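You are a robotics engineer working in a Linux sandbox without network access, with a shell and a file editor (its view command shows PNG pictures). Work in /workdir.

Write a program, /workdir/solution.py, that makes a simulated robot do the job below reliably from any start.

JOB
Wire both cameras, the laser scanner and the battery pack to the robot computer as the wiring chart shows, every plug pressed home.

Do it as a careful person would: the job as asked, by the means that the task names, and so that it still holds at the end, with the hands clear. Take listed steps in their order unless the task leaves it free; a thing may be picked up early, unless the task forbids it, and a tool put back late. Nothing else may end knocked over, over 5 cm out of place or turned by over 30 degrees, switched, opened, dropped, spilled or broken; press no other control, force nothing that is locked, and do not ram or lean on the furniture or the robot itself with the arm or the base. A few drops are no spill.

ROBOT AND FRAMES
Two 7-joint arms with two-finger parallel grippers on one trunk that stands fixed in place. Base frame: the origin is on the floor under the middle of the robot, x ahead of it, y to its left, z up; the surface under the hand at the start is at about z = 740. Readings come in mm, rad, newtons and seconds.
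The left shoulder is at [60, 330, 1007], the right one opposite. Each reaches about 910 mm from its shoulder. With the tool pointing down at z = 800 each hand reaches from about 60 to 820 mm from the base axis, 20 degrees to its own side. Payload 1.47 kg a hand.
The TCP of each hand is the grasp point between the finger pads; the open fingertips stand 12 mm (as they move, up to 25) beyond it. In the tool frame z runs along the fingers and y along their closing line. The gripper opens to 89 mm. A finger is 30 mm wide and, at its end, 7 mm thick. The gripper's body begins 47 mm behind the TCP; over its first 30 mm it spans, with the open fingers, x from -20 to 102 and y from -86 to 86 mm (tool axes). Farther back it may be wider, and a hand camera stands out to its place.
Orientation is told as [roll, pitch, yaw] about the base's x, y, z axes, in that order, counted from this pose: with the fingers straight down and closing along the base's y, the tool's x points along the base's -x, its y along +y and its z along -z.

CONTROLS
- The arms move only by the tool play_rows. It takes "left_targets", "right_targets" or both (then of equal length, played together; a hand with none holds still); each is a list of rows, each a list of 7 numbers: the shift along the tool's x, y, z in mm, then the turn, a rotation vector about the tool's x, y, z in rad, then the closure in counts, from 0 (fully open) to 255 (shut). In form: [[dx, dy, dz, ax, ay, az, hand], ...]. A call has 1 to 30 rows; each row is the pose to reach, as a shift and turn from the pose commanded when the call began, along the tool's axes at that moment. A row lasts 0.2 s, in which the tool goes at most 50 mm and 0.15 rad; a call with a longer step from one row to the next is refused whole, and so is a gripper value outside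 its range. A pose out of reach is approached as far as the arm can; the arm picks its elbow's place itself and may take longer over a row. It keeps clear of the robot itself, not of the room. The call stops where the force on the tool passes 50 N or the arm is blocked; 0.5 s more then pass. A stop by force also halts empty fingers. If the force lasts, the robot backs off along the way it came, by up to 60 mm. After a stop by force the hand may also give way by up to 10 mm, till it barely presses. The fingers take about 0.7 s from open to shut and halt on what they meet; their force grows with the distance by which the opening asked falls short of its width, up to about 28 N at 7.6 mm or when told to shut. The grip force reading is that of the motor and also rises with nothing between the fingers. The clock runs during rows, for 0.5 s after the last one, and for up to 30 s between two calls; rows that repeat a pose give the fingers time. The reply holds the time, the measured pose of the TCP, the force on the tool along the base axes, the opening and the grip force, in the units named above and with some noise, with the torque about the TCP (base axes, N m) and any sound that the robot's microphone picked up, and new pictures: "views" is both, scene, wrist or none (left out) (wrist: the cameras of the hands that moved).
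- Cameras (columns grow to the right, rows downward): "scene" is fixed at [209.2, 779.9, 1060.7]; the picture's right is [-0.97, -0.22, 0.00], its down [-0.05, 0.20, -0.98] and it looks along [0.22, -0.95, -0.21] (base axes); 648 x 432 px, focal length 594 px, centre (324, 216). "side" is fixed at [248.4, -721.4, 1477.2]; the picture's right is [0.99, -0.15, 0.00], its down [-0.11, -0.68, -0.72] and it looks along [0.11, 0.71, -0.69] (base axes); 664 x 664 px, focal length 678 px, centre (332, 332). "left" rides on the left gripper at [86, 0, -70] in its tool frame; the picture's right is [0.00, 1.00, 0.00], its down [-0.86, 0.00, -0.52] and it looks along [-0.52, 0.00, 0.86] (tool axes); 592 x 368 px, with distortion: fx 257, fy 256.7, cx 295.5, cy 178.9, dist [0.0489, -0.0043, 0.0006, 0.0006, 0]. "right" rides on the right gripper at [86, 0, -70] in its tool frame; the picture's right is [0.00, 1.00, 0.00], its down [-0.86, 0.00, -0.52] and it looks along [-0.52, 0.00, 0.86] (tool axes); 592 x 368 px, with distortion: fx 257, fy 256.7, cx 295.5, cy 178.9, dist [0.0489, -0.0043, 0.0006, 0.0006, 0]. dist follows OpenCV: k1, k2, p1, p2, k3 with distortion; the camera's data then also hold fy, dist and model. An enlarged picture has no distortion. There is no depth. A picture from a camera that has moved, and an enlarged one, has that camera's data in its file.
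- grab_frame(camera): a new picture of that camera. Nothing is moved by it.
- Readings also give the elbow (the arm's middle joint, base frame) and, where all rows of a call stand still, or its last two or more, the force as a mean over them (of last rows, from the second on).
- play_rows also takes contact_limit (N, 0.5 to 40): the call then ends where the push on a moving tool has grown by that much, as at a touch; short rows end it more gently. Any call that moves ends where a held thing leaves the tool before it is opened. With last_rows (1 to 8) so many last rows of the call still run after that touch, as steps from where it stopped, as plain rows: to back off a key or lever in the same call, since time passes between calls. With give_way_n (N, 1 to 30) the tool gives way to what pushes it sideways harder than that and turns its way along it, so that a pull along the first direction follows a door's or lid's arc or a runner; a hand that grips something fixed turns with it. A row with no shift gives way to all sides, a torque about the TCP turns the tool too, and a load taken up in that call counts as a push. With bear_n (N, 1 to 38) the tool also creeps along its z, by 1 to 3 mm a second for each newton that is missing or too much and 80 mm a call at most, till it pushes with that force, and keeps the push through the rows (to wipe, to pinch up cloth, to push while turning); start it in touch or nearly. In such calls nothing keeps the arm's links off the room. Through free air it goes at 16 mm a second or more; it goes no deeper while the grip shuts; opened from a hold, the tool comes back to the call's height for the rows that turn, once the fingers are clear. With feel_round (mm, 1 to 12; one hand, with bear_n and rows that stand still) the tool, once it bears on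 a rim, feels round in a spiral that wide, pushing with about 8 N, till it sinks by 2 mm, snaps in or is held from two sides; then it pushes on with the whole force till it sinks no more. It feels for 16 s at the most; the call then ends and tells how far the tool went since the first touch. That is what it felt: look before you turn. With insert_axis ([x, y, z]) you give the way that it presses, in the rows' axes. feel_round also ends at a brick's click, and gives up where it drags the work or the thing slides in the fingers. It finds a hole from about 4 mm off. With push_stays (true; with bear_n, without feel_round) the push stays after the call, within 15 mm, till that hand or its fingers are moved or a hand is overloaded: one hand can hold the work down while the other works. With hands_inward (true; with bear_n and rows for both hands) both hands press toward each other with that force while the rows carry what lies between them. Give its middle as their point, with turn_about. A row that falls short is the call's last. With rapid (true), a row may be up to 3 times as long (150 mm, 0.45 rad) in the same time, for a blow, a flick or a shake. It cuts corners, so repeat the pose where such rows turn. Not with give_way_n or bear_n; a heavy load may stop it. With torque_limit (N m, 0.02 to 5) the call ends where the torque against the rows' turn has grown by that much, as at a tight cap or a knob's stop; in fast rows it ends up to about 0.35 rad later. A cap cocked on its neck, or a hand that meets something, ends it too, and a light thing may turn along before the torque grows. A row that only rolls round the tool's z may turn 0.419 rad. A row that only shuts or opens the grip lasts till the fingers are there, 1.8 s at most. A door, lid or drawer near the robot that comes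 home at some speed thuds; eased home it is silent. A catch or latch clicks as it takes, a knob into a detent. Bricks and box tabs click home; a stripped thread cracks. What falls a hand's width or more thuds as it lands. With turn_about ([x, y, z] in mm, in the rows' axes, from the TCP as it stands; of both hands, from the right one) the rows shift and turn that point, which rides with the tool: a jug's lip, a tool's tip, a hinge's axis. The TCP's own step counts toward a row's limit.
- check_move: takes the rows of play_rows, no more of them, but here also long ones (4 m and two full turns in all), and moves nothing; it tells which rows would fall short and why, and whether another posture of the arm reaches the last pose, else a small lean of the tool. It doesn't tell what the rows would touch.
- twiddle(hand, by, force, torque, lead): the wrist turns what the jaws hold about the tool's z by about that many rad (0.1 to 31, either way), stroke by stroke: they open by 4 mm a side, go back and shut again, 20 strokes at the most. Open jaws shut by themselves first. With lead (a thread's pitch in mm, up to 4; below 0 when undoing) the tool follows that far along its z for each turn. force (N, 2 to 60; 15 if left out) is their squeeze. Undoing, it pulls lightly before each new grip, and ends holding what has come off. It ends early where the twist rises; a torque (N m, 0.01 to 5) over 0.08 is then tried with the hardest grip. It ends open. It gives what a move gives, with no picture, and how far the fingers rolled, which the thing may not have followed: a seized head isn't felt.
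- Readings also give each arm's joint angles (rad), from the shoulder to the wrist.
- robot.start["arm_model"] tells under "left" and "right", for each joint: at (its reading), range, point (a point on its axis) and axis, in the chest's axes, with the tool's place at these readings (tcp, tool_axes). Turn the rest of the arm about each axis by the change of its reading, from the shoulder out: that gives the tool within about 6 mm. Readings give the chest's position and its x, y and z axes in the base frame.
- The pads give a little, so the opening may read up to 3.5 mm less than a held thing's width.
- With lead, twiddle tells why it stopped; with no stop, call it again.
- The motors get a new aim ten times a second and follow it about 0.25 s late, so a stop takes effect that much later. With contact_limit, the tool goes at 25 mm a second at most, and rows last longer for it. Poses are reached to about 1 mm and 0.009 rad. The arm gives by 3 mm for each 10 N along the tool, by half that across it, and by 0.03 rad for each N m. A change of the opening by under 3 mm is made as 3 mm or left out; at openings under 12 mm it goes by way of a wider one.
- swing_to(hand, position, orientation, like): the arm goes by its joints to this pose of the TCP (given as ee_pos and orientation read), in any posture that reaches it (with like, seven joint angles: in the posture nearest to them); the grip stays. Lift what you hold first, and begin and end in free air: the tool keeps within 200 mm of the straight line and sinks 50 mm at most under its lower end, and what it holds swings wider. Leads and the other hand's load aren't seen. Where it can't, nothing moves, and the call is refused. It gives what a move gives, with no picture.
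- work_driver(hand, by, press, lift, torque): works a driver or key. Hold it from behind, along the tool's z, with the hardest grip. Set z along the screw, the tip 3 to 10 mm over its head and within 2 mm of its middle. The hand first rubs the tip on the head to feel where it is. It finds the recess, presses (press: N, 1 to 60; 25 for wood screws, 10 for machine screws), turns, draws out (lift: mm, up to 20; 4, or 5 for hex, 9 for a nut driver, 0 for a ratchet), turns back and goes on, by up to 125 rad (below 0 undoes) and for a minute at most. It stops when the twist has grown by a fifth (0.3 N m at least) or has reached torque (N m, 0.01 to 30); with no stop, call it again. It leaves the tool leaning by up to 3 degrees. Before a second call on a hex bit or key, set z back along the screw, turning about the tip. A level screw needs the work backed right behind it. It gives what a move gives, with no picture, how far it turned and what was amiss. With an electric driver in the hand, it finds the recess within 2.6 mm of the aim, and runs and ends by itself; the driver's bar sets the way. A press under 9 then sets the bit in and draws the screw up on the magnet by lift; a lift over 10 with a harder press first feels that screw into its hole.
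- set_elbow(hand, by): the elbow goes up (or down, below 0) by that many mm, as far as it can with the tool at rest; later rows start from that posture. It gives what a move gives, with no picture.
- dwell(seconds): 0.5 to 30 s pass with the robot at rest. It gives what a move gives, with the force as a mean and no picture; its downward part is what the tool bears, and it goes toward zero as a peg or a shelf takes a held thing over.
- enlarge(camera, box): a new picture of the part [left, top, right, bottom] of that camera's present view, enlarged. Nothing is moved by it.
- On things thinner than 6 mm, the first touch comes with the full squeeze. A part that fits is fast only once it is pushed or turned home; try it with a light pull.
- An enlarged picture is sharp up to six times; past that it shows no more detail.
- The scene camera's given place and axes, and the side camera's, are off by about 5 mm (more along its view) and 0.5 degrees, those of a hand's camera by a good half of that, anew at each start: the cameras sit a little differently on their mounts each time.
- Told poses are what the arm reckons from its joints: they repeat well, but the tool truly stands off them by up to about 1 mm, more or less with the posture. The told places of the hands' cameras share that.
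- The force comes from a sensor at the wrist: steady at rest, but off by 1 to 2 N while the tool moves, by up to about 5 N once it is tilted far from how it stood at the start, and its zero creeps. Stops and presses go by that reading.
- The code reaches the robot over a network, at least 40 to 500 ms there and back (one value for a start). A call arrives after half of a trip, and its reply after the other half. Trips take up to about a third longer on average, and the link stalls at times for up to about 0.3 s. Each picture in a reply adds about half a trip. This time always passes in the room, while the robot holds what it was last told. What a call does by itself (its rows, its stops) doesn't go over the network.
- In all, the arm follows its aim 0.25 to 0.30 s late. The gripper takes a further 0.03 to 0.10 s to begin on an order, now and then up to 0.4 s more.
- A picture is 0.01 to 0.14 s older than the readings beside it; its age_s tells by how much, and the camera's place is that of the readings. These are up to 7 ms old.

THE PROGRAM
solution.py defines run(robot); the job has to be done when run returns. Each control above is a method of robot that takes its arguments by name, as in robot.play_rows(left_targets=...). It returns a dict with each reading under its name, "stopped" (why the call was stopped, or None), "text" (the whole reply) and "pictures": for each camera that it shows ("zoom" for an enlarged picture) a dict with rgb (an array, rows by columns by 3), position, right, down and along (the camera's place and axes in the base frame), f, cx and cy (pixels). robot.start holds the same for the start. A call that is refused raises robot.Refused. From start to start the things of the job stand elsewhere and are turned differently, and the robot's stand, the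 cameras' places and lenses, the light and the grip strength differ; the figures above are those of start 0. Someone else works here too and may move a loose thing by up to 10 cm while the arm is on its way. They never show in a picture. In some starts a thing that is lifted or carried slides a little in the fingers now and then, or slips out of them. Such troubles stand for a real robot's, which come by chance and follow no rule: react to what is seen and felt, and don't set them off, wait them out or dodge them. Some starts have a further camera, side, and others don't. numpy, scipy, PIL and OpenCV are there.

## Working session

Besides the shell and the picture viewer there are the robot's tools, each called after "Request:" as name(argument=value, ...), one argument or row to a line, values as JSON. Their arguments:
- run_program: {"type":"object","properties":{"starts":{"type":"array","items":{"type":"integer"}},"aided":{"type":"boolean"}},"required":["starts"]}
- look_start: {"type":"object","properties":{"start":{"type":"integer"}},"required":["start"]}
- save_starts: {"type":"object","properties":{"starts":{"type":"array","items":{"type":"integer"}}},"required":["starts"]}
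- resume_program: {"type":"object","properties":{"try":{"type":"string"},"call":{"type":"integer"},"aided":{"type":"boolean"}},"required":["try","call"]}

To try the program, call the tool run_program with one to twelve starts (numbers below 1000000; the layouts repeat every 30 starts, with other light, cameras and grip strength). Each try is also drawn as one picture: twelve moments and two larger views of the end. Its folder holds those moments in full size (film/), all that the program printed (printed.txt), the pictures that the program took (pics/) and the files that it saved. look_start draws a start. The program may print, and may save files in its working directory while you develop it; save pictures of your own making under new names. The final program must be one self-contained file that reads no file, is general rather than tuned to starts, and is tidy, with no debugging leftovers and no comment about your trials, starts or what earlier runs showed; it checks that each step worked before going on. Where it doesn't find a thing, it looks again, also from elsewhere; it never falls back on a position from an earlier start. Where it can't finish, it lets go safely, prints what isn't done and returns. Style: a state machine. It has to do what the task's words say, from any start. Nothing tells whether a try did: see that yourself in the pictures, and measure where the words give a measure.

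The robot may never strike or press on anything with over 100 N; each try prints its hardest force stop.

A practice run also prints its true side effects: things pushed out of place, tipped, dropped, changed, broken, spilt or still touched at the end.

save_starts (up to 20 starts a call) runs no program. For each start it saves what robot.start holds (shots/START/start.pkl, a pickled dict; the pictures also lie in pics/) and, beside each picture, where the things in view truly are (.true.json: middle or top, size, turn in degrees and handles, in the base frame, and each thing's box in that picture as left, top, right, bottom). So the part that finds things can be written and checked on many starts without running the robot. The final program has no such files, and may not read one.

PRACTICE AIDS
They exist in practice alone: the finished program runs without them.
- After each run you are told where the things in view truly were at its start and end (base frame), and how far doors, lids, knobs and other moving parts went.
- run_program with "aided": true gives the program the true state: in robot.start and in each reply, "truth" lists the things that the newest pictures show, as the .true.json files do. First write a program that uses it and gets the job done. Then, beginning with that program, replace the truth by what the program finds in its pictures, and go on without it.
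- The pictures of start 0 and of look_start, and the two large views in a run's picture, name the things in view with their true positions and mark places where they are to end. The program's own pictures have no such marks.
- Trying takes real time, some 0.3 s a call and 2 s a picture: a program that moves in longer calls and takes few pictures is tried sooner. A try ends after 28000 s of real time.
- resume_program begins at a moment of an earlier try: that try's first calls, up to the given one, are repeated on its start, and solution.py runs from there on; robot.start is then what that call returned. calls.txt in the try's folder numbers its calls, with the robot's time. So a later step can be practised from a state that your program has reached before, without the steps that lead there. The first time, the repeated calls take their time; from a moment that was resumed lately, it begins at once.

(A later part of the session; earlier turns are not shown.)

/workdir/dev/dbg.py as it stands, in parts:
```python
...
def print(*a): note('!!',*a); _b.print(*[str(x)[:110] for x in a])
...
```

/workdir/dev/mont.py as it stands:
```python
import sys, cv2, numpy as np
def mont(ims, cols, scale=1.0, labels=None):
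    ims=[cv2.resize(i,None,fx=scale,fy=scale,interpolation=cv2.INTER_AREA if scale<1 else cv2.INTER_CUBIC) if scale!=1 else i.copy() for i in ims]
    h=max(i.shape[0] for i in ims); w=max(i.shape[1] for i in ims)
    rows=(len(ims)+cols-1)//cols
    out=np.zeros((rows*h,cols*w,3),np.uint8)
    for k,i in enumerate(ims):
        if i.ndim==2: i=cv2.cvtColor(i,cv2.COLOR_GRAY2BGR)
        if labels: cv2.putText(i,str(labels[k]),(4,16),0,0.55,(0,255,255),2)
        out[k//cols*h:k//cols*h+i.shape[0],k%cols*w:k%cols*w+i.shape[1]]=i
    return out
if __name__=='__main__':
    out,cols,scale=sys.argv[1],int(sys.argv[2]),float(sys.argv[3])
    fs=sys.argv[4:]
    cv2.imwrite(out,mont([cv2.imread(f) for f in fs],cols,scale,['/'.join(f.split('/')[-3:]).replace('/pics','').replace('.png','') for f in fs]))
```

```bash
cd /workdir/runs/009_start9; ls *.jpg | tr '\n' ' '; python ../../dev/mont.py ../../dev/out/a.png 3 1 d005_close.jpg d006_held.jpg d007_held.jpg d016_close.jpg d017_held.jpg d018_held.jpg ../009_start24/d02[234]*.jpg
```

```text
d001_far.jpg d002_far.jpg d003_far.jpg d004_far.jpg d005_close.jpg d006_held.jpg d007_held.jpg d008_held.jpg d009_seated.jpg d010_far.jpg d011_far.jpg d012_far.jpg d013_far.jpg d014_far.jpg d015_far.jpg d016_close.jpg d017_held.jpg d018_held.jpg d019_held.jpg d020_held.jpg d021_far.jpg d022_far.jpg d023_far.jpg d024_far.jpg d025_far.jpg d026_far.jpg d027_close.jpg d028_held.jpg d029_held.jpg d030_seated.jpg d031_far.jpg d032_far.jpg d033_far.jpg d034_far.jpg d035_close.jpg d036_held.jpg d037_held.jpg d038_seated.jpg d039_far.jpg d040_far.jpg d041_far.jpg d042_far.jpg d043_far.jpg d044_far.jpg 
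```

View /workdir/dev/out/a.png

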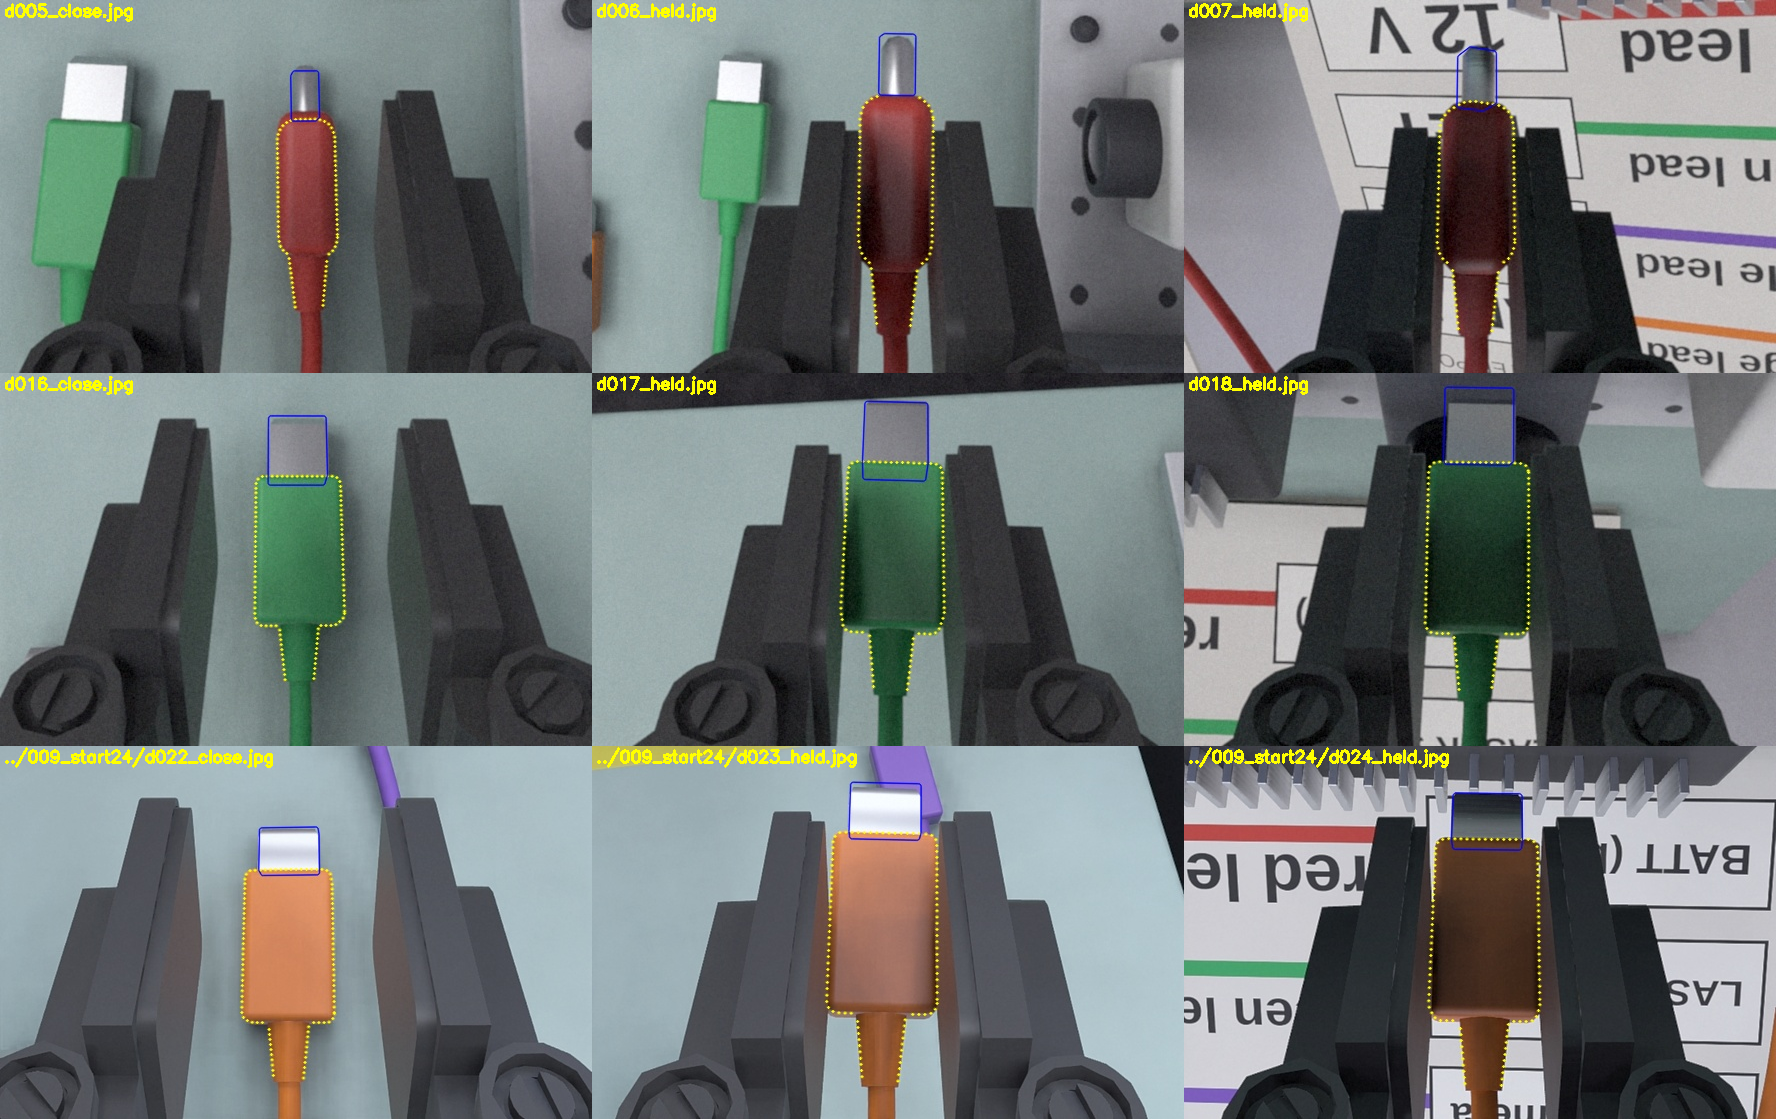

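```bash
cd /workdir/runs/009_start9; python ../../dev/mont.py ../../dev/out/a.png 3 1 d010_far.jpg d011_far.jpg d034_far.jpg ../009_start24/d009_far.jpg ../009_start24/d011_fail_approach.jpg d035_close.jpg  d043_far.jpg d044_far.jpg d027_close.jpg; python - <<'E'
import cv2,glob
f=sorted(glob.glob('/workdir/runs/009_start9/film/*')); print(len(f),f[-4:])
E
```

```text
12 ['/workdir/runs/009_start9/film/08_179s.png', '/workdir/runs/009_start9/film/09_211s.png', '/workdir/runs/009_start9/film/10_236s.png', '/workdir/runs/009_start9/film/11_266s.png']
```

View /workdir/dev/out/a.png

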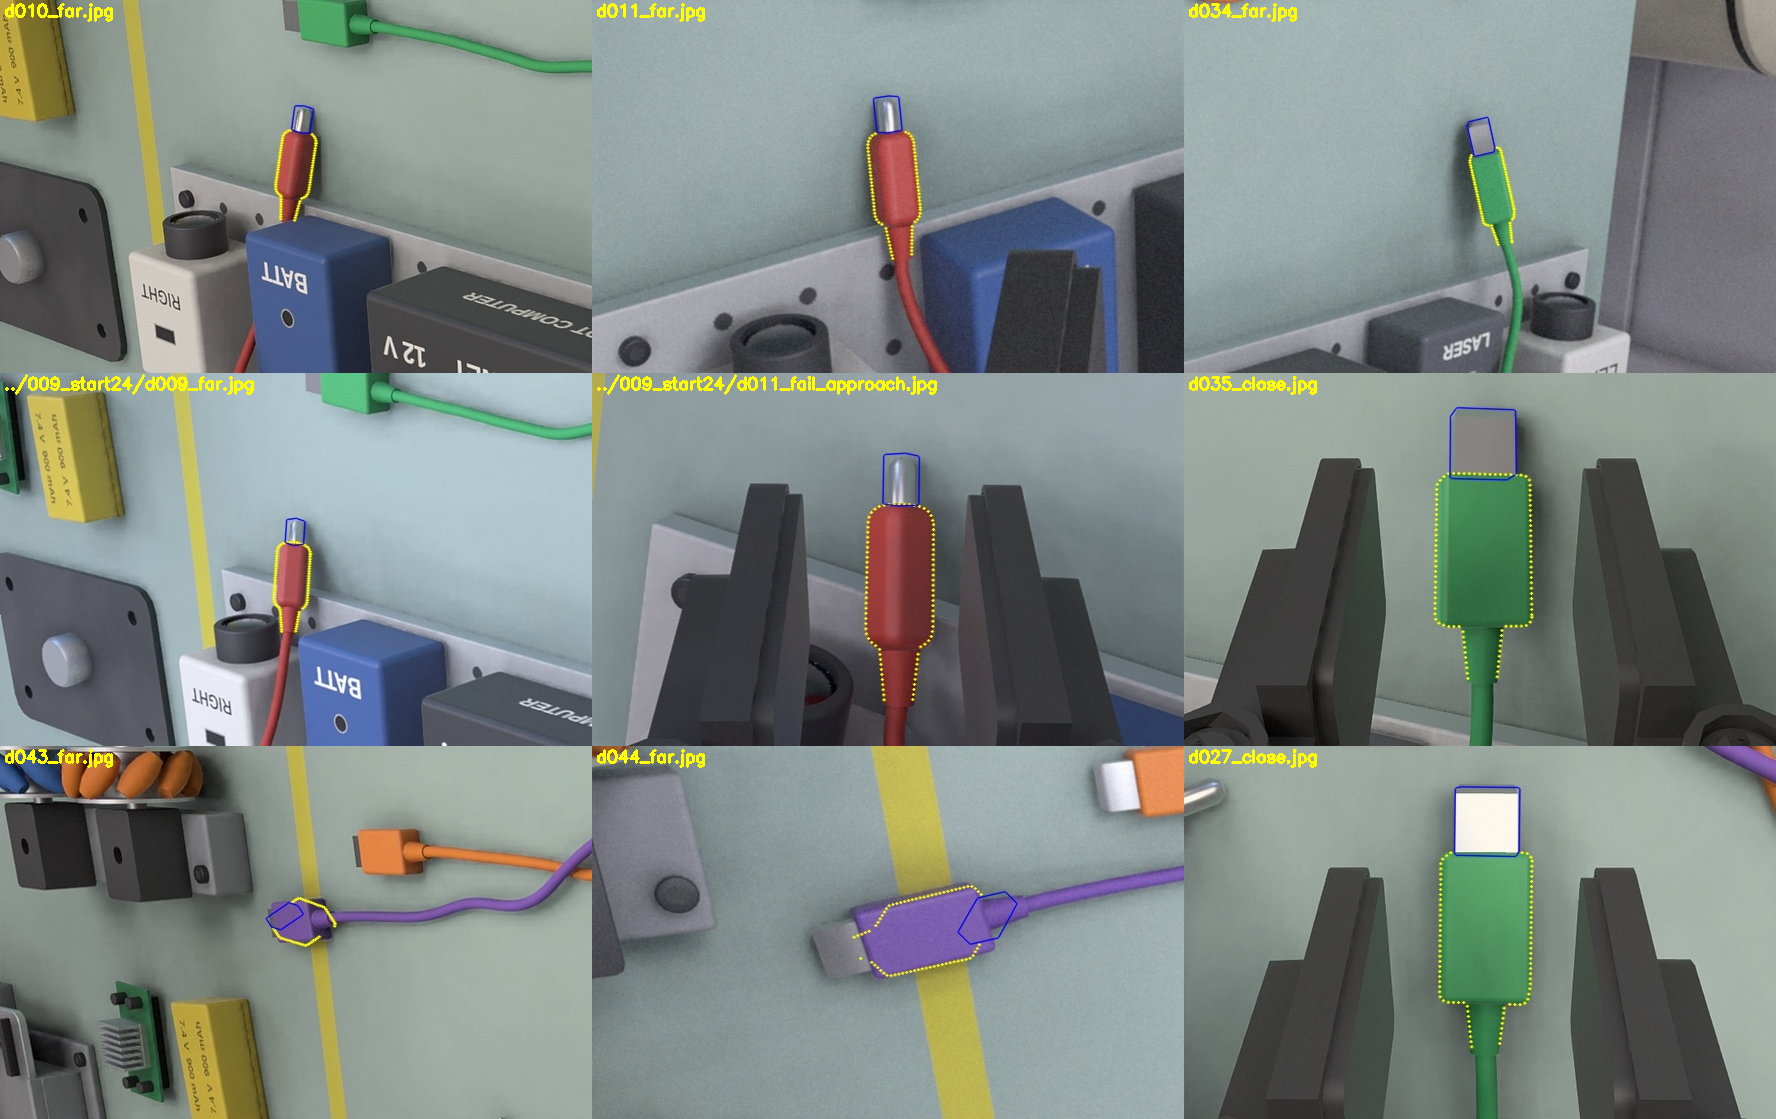

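View /workdir/runs/009_start9/film.png

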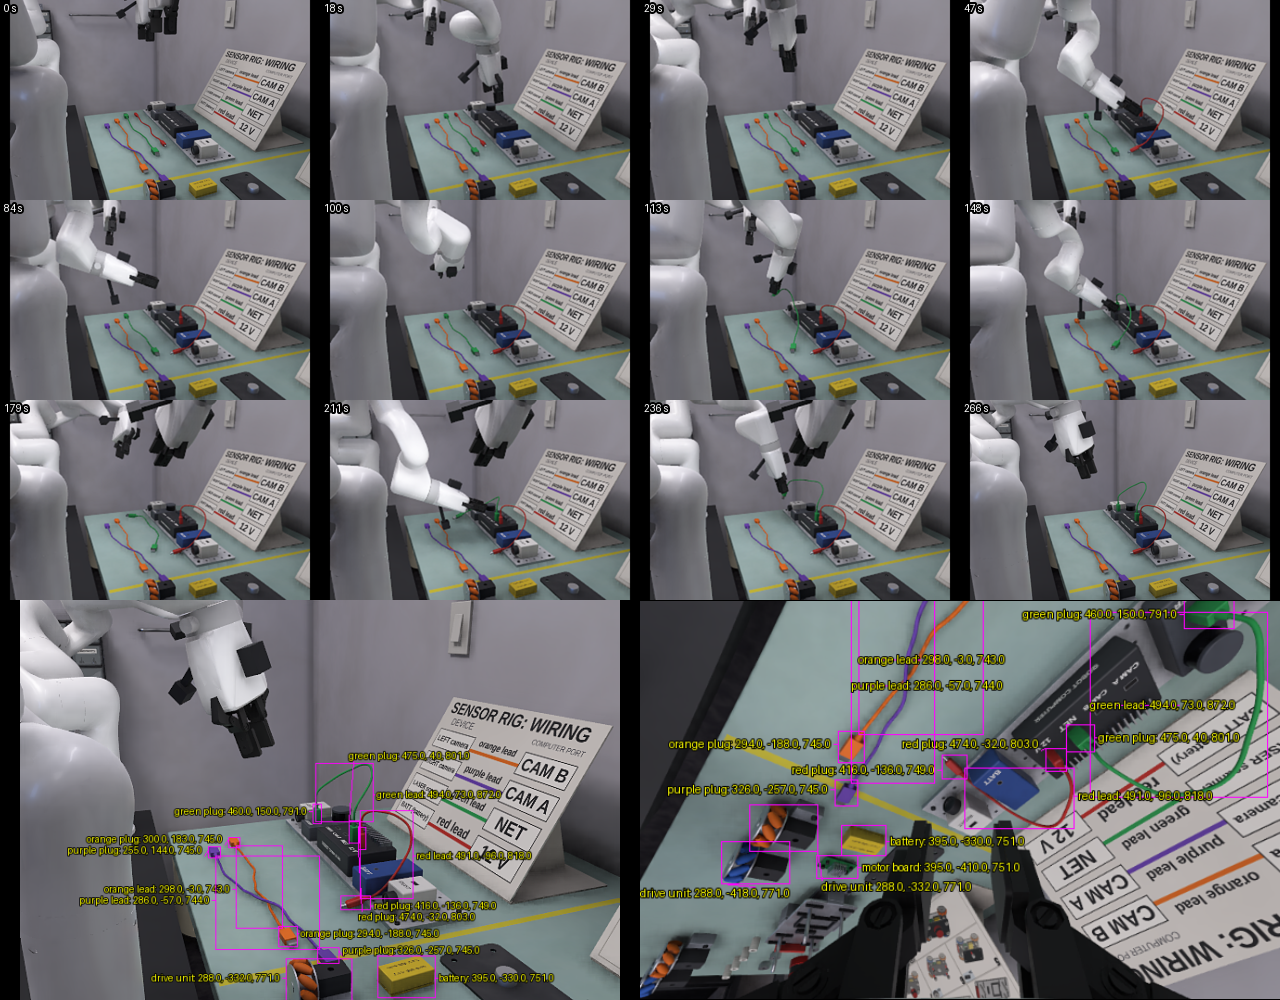

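```bash
cd /workdir && ls && wc -l src/*.py dev/*.py && cat src/a_head.py src/b_geom.py src/c_arm.py src/d_hand.py
```

```text
dev
pics
runs
shots
solution.py
src
start0
    18 src/a_head.py
   113 src/b_geom.py
   132 src/c_arm.py
    35 src/d_hand.py
   125 src/e_rig.py
   226 src/f_plug.py
   207 src/g_plan.py
    86 src/h_hands.py
   292 src/j_job.py
    70 dev/base0.py
    11 dev/c1.py
    69 dev/dbg.py
    18 dev/e1.py
    30 dev/e2.py
    42 dev/e3.py
    57 dev/e4.py
    12 dev/e5.py
    25 dev/guard.py
    11 dev/h1.py
    16 dev/h2.py
    16 dev/k1.py
    36 dev/kin.py
  1234 dev/lib.py
    15 dev/mont.py
    24 dev/o1.py
    37 dev/p1.py
    38 dev/p2.py
    18 dev/p3.py
     8 dev/r1.py
    14 dev/s1.py
    15 dev/s2.py
    36 dev/s3.py
    14 dev/s4.py
    18 dev/t1.py
    26 dev/t2.py
    14 dev/t3.py
     6 dev/t4.py
    24 dev/t5.py
    16 dev/u.py
    10 dev/v1.py
  3214 total
"""Wire the sensor rig: two cameras, the laser scanner and the battery pack to the computer.

The plugs lie on the bench and the sockets face up.  Each plug is therefore taken
with a leaning hand, turned nose down, lined up with its socket in the hand
camera's picture and pressed home.  Lengths are in mm, angles in rad.
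"""
import functools
import itertools
from collections import Counter
from dataclasses import dataclass

import cv2
import numpy as np
from scipy.optimize import least_squares
from scipy.spatial.transform import Rotation

cv2.setNumThreads(1)

# ---------------------------------------------------------------- geometry

EX, EY, EZ = np.eye(3)
HANDS = ("left", "right")
SIDE = {"left": 1.0, "right": -1.0}
TOOL_DOWN = np.diag([-1.0, 1.0, -1.0])


def unit(v):
    v = np.asarray(v, float)
    return v / np.linalg.norm(v, axis=-1, keepdims=True)


def turn(vector):
    return Rotation.from_rotvec(vector).as_matrix()


def turn_vector(matrix):
    return Rotation.from_matrix(matrix).as_rotvec()


def angle_between(a, b):
    """Angle between two orientations."""
    trace = np.einsum("...ij,...ij->...", a, b)
    return np.arccos(np.clip((trace - 1) / 2, -1, 1))


class Pose:
    """A place p and an orientation R, whose columns are the axes."""

    def __init__(self, p, R):
        self.p, self.R = np.array(p, float), np.array(R, float)

    def __mul__(self, other):
        return Pose(self.p + self.R @ other.p, self.R @ other.R)

    def inverse(self):
        return Pose(-self.R.T @ self.p, self.R.T)

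    def apply(self, points):
        return np.asarray(points, float) @ self.R.T + self.p

    def shifted(self, by):
        return Pose(self.p + by, self.R)

    def nudged(self, step):
        """Shifted by step[:3] and turned by step[3:6], both in its own axes."""
        return self * Pose(step[:3], turn(step[3:6]))

    def toward(self, other, share):
        swing = turn_vector(self.R.T @ other.R)
        return Pose(self.p + share * (other.p - self.p), self.R @ turn(share * swing))


class View:
    """A picture together with its camera (x right, y down, z along the view)."""

    def __init__(self, picture, mount_error=None):
        self.rgb = np.ascontiguousarray(picture["rgb"][:, :, :3])
        u, _, vt = np.linalg.svd(np.stack([picture[k] for k in ("right", "down", "along")], 1))
        self.camera = Pose(picture["position"], u @ vt)
        if mount_error is not None:
            self.camera = self.camera * mount_error
        self.f = np.array([picture["f"], picture.get("fy", picture["f"])], float)
        self.centre = np.array([picture["cx"], picture["cy"]], float) - 0.5
        self.dist = np.array(picture.get("dist", np.zeros(5)), float)
        self.size = np.array(self.rgb.shape[1::-1])
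        self.colours = {}

    def project(self, points):
        local = (np.asarray(points, float) - self.camera.p) @ self.camera.R
        flat = local[..., :2] / np.maximum(local[..., 2:], 1e-3)
        if self.dist.any():
            r2 = np.minimum((flat ** 2).sum(-1, keepdims=True), 4.0)
            flat = flat * (1 + self.dist[0] * r2 + self.dist[1] * r2 ** 2)
        return self.centre + self.f * flat

    def rays(self, pixels):
        bent = (np.asarray(pixels, float) - self.centre) / self.f
        flat = bent
        for _ in range(5 if self.dist.any() else 0):
            r2 = (flat ** 2).sum(-1, keepdims=True)
            flat = bent / (1 + self.dist[0] * r2 + self.dist[1] * r2 ** 2)
        return unit(np.concatenate([flat, np.ones_like(flat[..., :1])], -1)) @ self.camera.R.T

    def on_level(self, pixels, z):
        rays = self.rays(pixels)
        return self.camera.p + rays * (z - self.camera.p[2]) / np.minimum(rays[..., 2:], -1e-3)

    def scale(self, point):
        """Pixels to the mm at that point."""
        return self.f[0] / ((point - self.camera.p) @ self.camera.R[:, 2])

    def shows(self, pixels, margin=0):
        return ((pixels >= margin) & (pixels <= self.size - 1 - margin)).all(-1)


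def sample(image, pixels):
    """Values of an image at fractional pixels; zero outside of it."""
    pixels = np.clip(np.asarray(pixels, np.float32), -9, 9000)
    flat = pixels.reshape(-1, 2)
    count = len(flat)
    grid = np.zeros((-(-count // 1024) * 1024, 2), np.float32)
    grid[:count] = flat
    values = cv2.remap(image, grid.reshape(-1, 1024, 2), None, cv2.INTER_LINEAR)
    return values.reshape(-1, *image.shape[2:])[:count].reshape(pixels.shape[:-1] + image.shape[2:])


def level_grid(xs, ys, z):
    x, y = np.meshgrid(xs, ys, indexing="ij")
    return np.stack([x, y, np.full(x.shape, float(z))], -1)


# ---------------------------------------------------------------- arms

WORST_STRAIN = 14.0


def short(value, wanted, span):
    """A cost for falling short of what is wanted."""
    return (np.clip(wanted - value, 0, None) / span) ** 2


def cross_matrix(a):
    return np.array([[0, -a[2], a[1]], [a[2], 0, -a[0]], [-a[1], a[0], 0]])


class Arm:
    """Kinematics of one arm, for many postures (rows of q) at once."""

    def __init__(self, start, hand):
        model = start["arm_model"][hand]
        chest = Pose(start["chest position"], np.array(start["chest axes"]).T)
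        self.side = SIDE[hand]
        self.zero = np.array(model["at"])
        self.low, self.high = np.array(model["range"]).T
        self.points = chest.apply(model["point"])
        self.axes = unit(np.array(model["axis"]) @ chest.R.T)
        self.tool = chest * Pose(model["tcp"], np.array(model["tool_axes"]).T)
        self.cross = [cross_matrix(a) for a in self.axes]
        rng = np.random.default_rng(0)
        self.seeds = rng.uniform([-0.4, 0.1, -0.9, 1.4, -2.0, -1.1, -2.9],
                                 [1.6, 0.9, 0.9, 2.6, 2.0, 1.7, 2.9], (40, 7))

    def forward(self, q):
        """Tool places, tool orientations, joint points and joint axes."""
        R, shift = np.tile(np.eye(3), (len(q), 1, 1)), np.zeros((len(q), 3))
        points, axes = [], []
        for i, K in enumerate(self.cross):
            points.append(R @ self.points[i] + shift)
            axes.append(R @ self.axes[i])
            angle = (q[:, i] - self.zero[i])[:, None, None]
            R = R @ (np.eye(3) + np.sin(angle) * K + (1 - np.cos(angle)) * (K @ K))
            shift = points[-1] - R @ self.points[i]
        return R @ self.tool.p + shift, R @ self.tool.R, np.stack(points, 1), np.stack(axes, 1)

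    @staticmethod
    def jacobian(p, points, axes):
        return np.concatenate([np.cross(axes, p[:, None] - points) / 300, axes], 2).transpose(0, 2, 1)

    def solve(self, p, R, seeds, rounds=24, shy=0.7):
        """Postures near the seeds that reach the poses, and which of them do.

        With shy at 0 the joints move as little as they can, as they do in play_rows.
        """
        q = np.array(seeds, float)
        for k in range(rounds + 1):
            at, now, points, axes = self.forward(q)
            error = np.concatenate([(p - at) / 300, turn_vector(R @ now.transpose(0, 2, 1))], 1)
            if k == rounds:
                return q, np.linalg.norm(error, axis=1) < 0.005
            J = self.jacobian(at, points, axes)
            spare = np.clip(self.low + 0.3 - q, 0, None) - np.clip(q - self.high + 0.3, 0, None)
            spare *= shy * (k < rounds - 4)
            rest = error - np.einsum("nij,nj->ni", J, spare)
            gain = np.linalg.solve(J @ J.transpose(0, 2, 1) + 1e-3 * np.eye(6), rest[..., None])
            step = spare + (J.transpose(0, 2, 1) @ gain)[..., 0]
            step *= np.minimum(1, 0.5 / (np.abs(step).max(1, keepdims=True) + 1e-9))
            q = np.clip(q + step, self.low, self.high)

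    def balls(self, q):
        """Balls that cover the arm: centres (posture, ball, 3) and radii."""
        p, R, points, _ = self.forward(q)
        shoulder, elbow, wrist, flange = (points[:, i] for i in (1, 3, 5, 6))
        head = flange - 90 * R[:, :, 2]
        chain = [(shoulder + s * (elbow - shoulder), 75) for s in (0, 0.33, 0.66, 1)]
        chain += [(elbow + s * (wrist - elbow), 70) for s in (0.25, 0.5, 0.75, 1)]
        chain += [(head, 55), (flange, 50), (p - 85 * R[:, :, 2], 60), (p - 15 * R[:, :, 2], 45),
                  (p + R @ HAND_CAMERA.p, 28)]
        return np.stack([c for c, _ in chain], 1), np.array([r for _, r in chain], float)

    def strain(self, q, ground, others, nimble=True):
        """How awkward each posture is; from about 10 on it is not to be used."""
        p, _, points, axes = self.forward(q)
        centres, radii = self.balls(q)
        margin = np.minimum(q - self.low, self.high - q)
        cost = short(margin, 0.3, 0.085).sum(1)
        elbow = points[:, 3]
        cost += short(elbow[:, 2], 1190, 45) + short(self.side * elbow[:, 1], 170, 65)
        cost += short(-q[:, 3], -2.65, 0.09) + short(q[:, 3], 1.0, 0.22) + short(q[:, 5], -0.9, 0.15)
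        if nimble:
            cost += short(np.linalg.svd(self.jacobian(p, points, axes), compute_uv=False)[:, -1], 0.28, 0.075)
        trunk = np.linalg.norm(centres[:, 6:, :2] - self.points[0, :2], axis=2) - radii[6:] - 60
        trunk = np.hypot(np.maximum(trunk, 0), np.clip(centres[:, 6:, 2] - self.points[0, 2] - 70, 0, None))
        cost += short(trunk.min(1), 40, 10)
        forearm = np.linalg.norm(centres[:, 5:8] - centres[:, -1:], axis=2).min(1) - 95
        cost += short(forearm, 30, 10)
        apart = np.linalg.norm(centres[:, :, None] - others[0], axis=3) - radii[:, None] - others[1]
        cost += short(apart.min((1, 2)), 60, 17)
        undersides = centres[:, 4:10, None] + radii[4:10, None, None] * np.array([[0, 0, -1], [0.8, 0, -0.6]])
        return cost + short(ground.headroom(undersides).min((1, 2)), 30, 7)

    def postures(self, R, paths, ground, others, near):
        """Postures from which rows can lead the tool along a path.

        Each path is a row of places, passed with its orientation in R.  Returns, for
        every posture found, the number of its path, the joints at the path's first and
        last place, and the worst strain on the way.
        """
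        seeds = np.vstack([near, self.seeds])
        which = np.repeat(np.arange(len(paths)), len(seeds))
        first, reached = self.solve(paths[which, 0], R[which], np.tile(seeds, (len(paths), 1)))
        cost = np.where(reached, self.strain(first, ground, others), np.inf)
        last = first
        for leg in range(1, paths.shape[1]):
            for share in (0.25, 0.5, 0.75, 1):
                which, first, last, cost = (v[cost < WORST_STRAIN] for v in (which, first, last, cost))
                if not len(which):
                    break
                place = (1 - share) * paths[which, leg - 1] + share * paths[which, leg]
                last, reached = self.solve(place, R[which], last, 2, 0)
                cost = np.where(reached, np.maximum(cost, self.strain(last, ground, others)), np.inf)
        return [v[cost < WORST_STRAIN] for v in (which, first, last, cost)]

    def route(self, start, goal, ground, others):
        """Postures that keep a swing near the straight line, and the strain of that swing."""
        shares = np.linspace(0, 1, int(np.abs(goal - start).max() / 0.8) + 2)[:, None]
        stops = start + shares * (goal - start)
        p, R, _, _ = self.forward(stops)
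        if len(stops) > 2:
            stops[1:-1] = self.solve((p[0] + shares * (p[-1] - p[0]))[1:-1], R[1:-1], stops[1:-1], 12)[0]
        between = np.vstack([np.linspace(a, b, 5)[1:] for a, b in zip(stops, stops[1:])])
        p, R, _, _ = self.forward(between)
        cost = self.strain(between, ground, others, nimble=False) + short(ground.clearance(p, R, 30), 25, 6)
        return stops[1:], cost.max() + angle_between(R[1:], R[:-1]).sum() ** 2 / 5

# ---------------------------------------------------------------- the hand

HAND_CAMERA = Pose([86, 0, -70], turn([0, -0.543, 0]) @ turn([0, 0, np.pi / 2]))
FINGER_CORNER = np.array([-15.0, 0.0, 25.0])  # the corner that points down at the bench
FINGER_WIDTH = 30.0


def looking(place, target, down):
    """The tool's pose that puts its camera at a place, aimed at a target."""
    along = unit(np.asarray(target, float) - place)
    right = unit(np.cross(down, along))
    return Pose(place, np.stack([right, np.cross(along, right), along], 1)) * HAND_CAMERA.inverse()


def box_skin(low, high, step):
    """Points on the faces of a box."""
    sides = [np.linspace(a, b, int(np.ceil((b - a) / step)) + 1) for a, b in zip(low, high)]
    points = np.stack(np.meshgrid(*sides), -1).reshape(-1, 3)
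    return points[((points == low) | (points == high)).any(1)]


@functools.cache
def hand_skin(gap):
    """Points on the hand with its fingers so far open, and the room that each is to be left."""
    inner = gap / 2
    finger = [box_skin((-15, max(inner - 4, 0), -12), (15, inner + 7, 25), 5),
              box_skin((-10, inner + 7, -22), (10, inner + 16, 13), 7)]
    finger += [box_skin((-9, inner + y, z - 14), (9, inner + y + 10, z), 9)
               for y, z in ((12, -20), (22, -28), (32, -35), (42, -42))]
    fingers = np.vstack(finger + [part * [1, -1, 1] for part in finger])
    rest = np.vstack([box_skin((-33, -50, -170), (33, 50, -50), 14), box_skin((-60, -22, -124), (-37, 22, -87), 12),
                      box_skin((76, -14, -104), (112, 14, -70), 12)])
    return np.vstack([fingers, rest]), np.concatenate([np.zeros(len(fingers)), np.full(len(rest), 6.0)])
```

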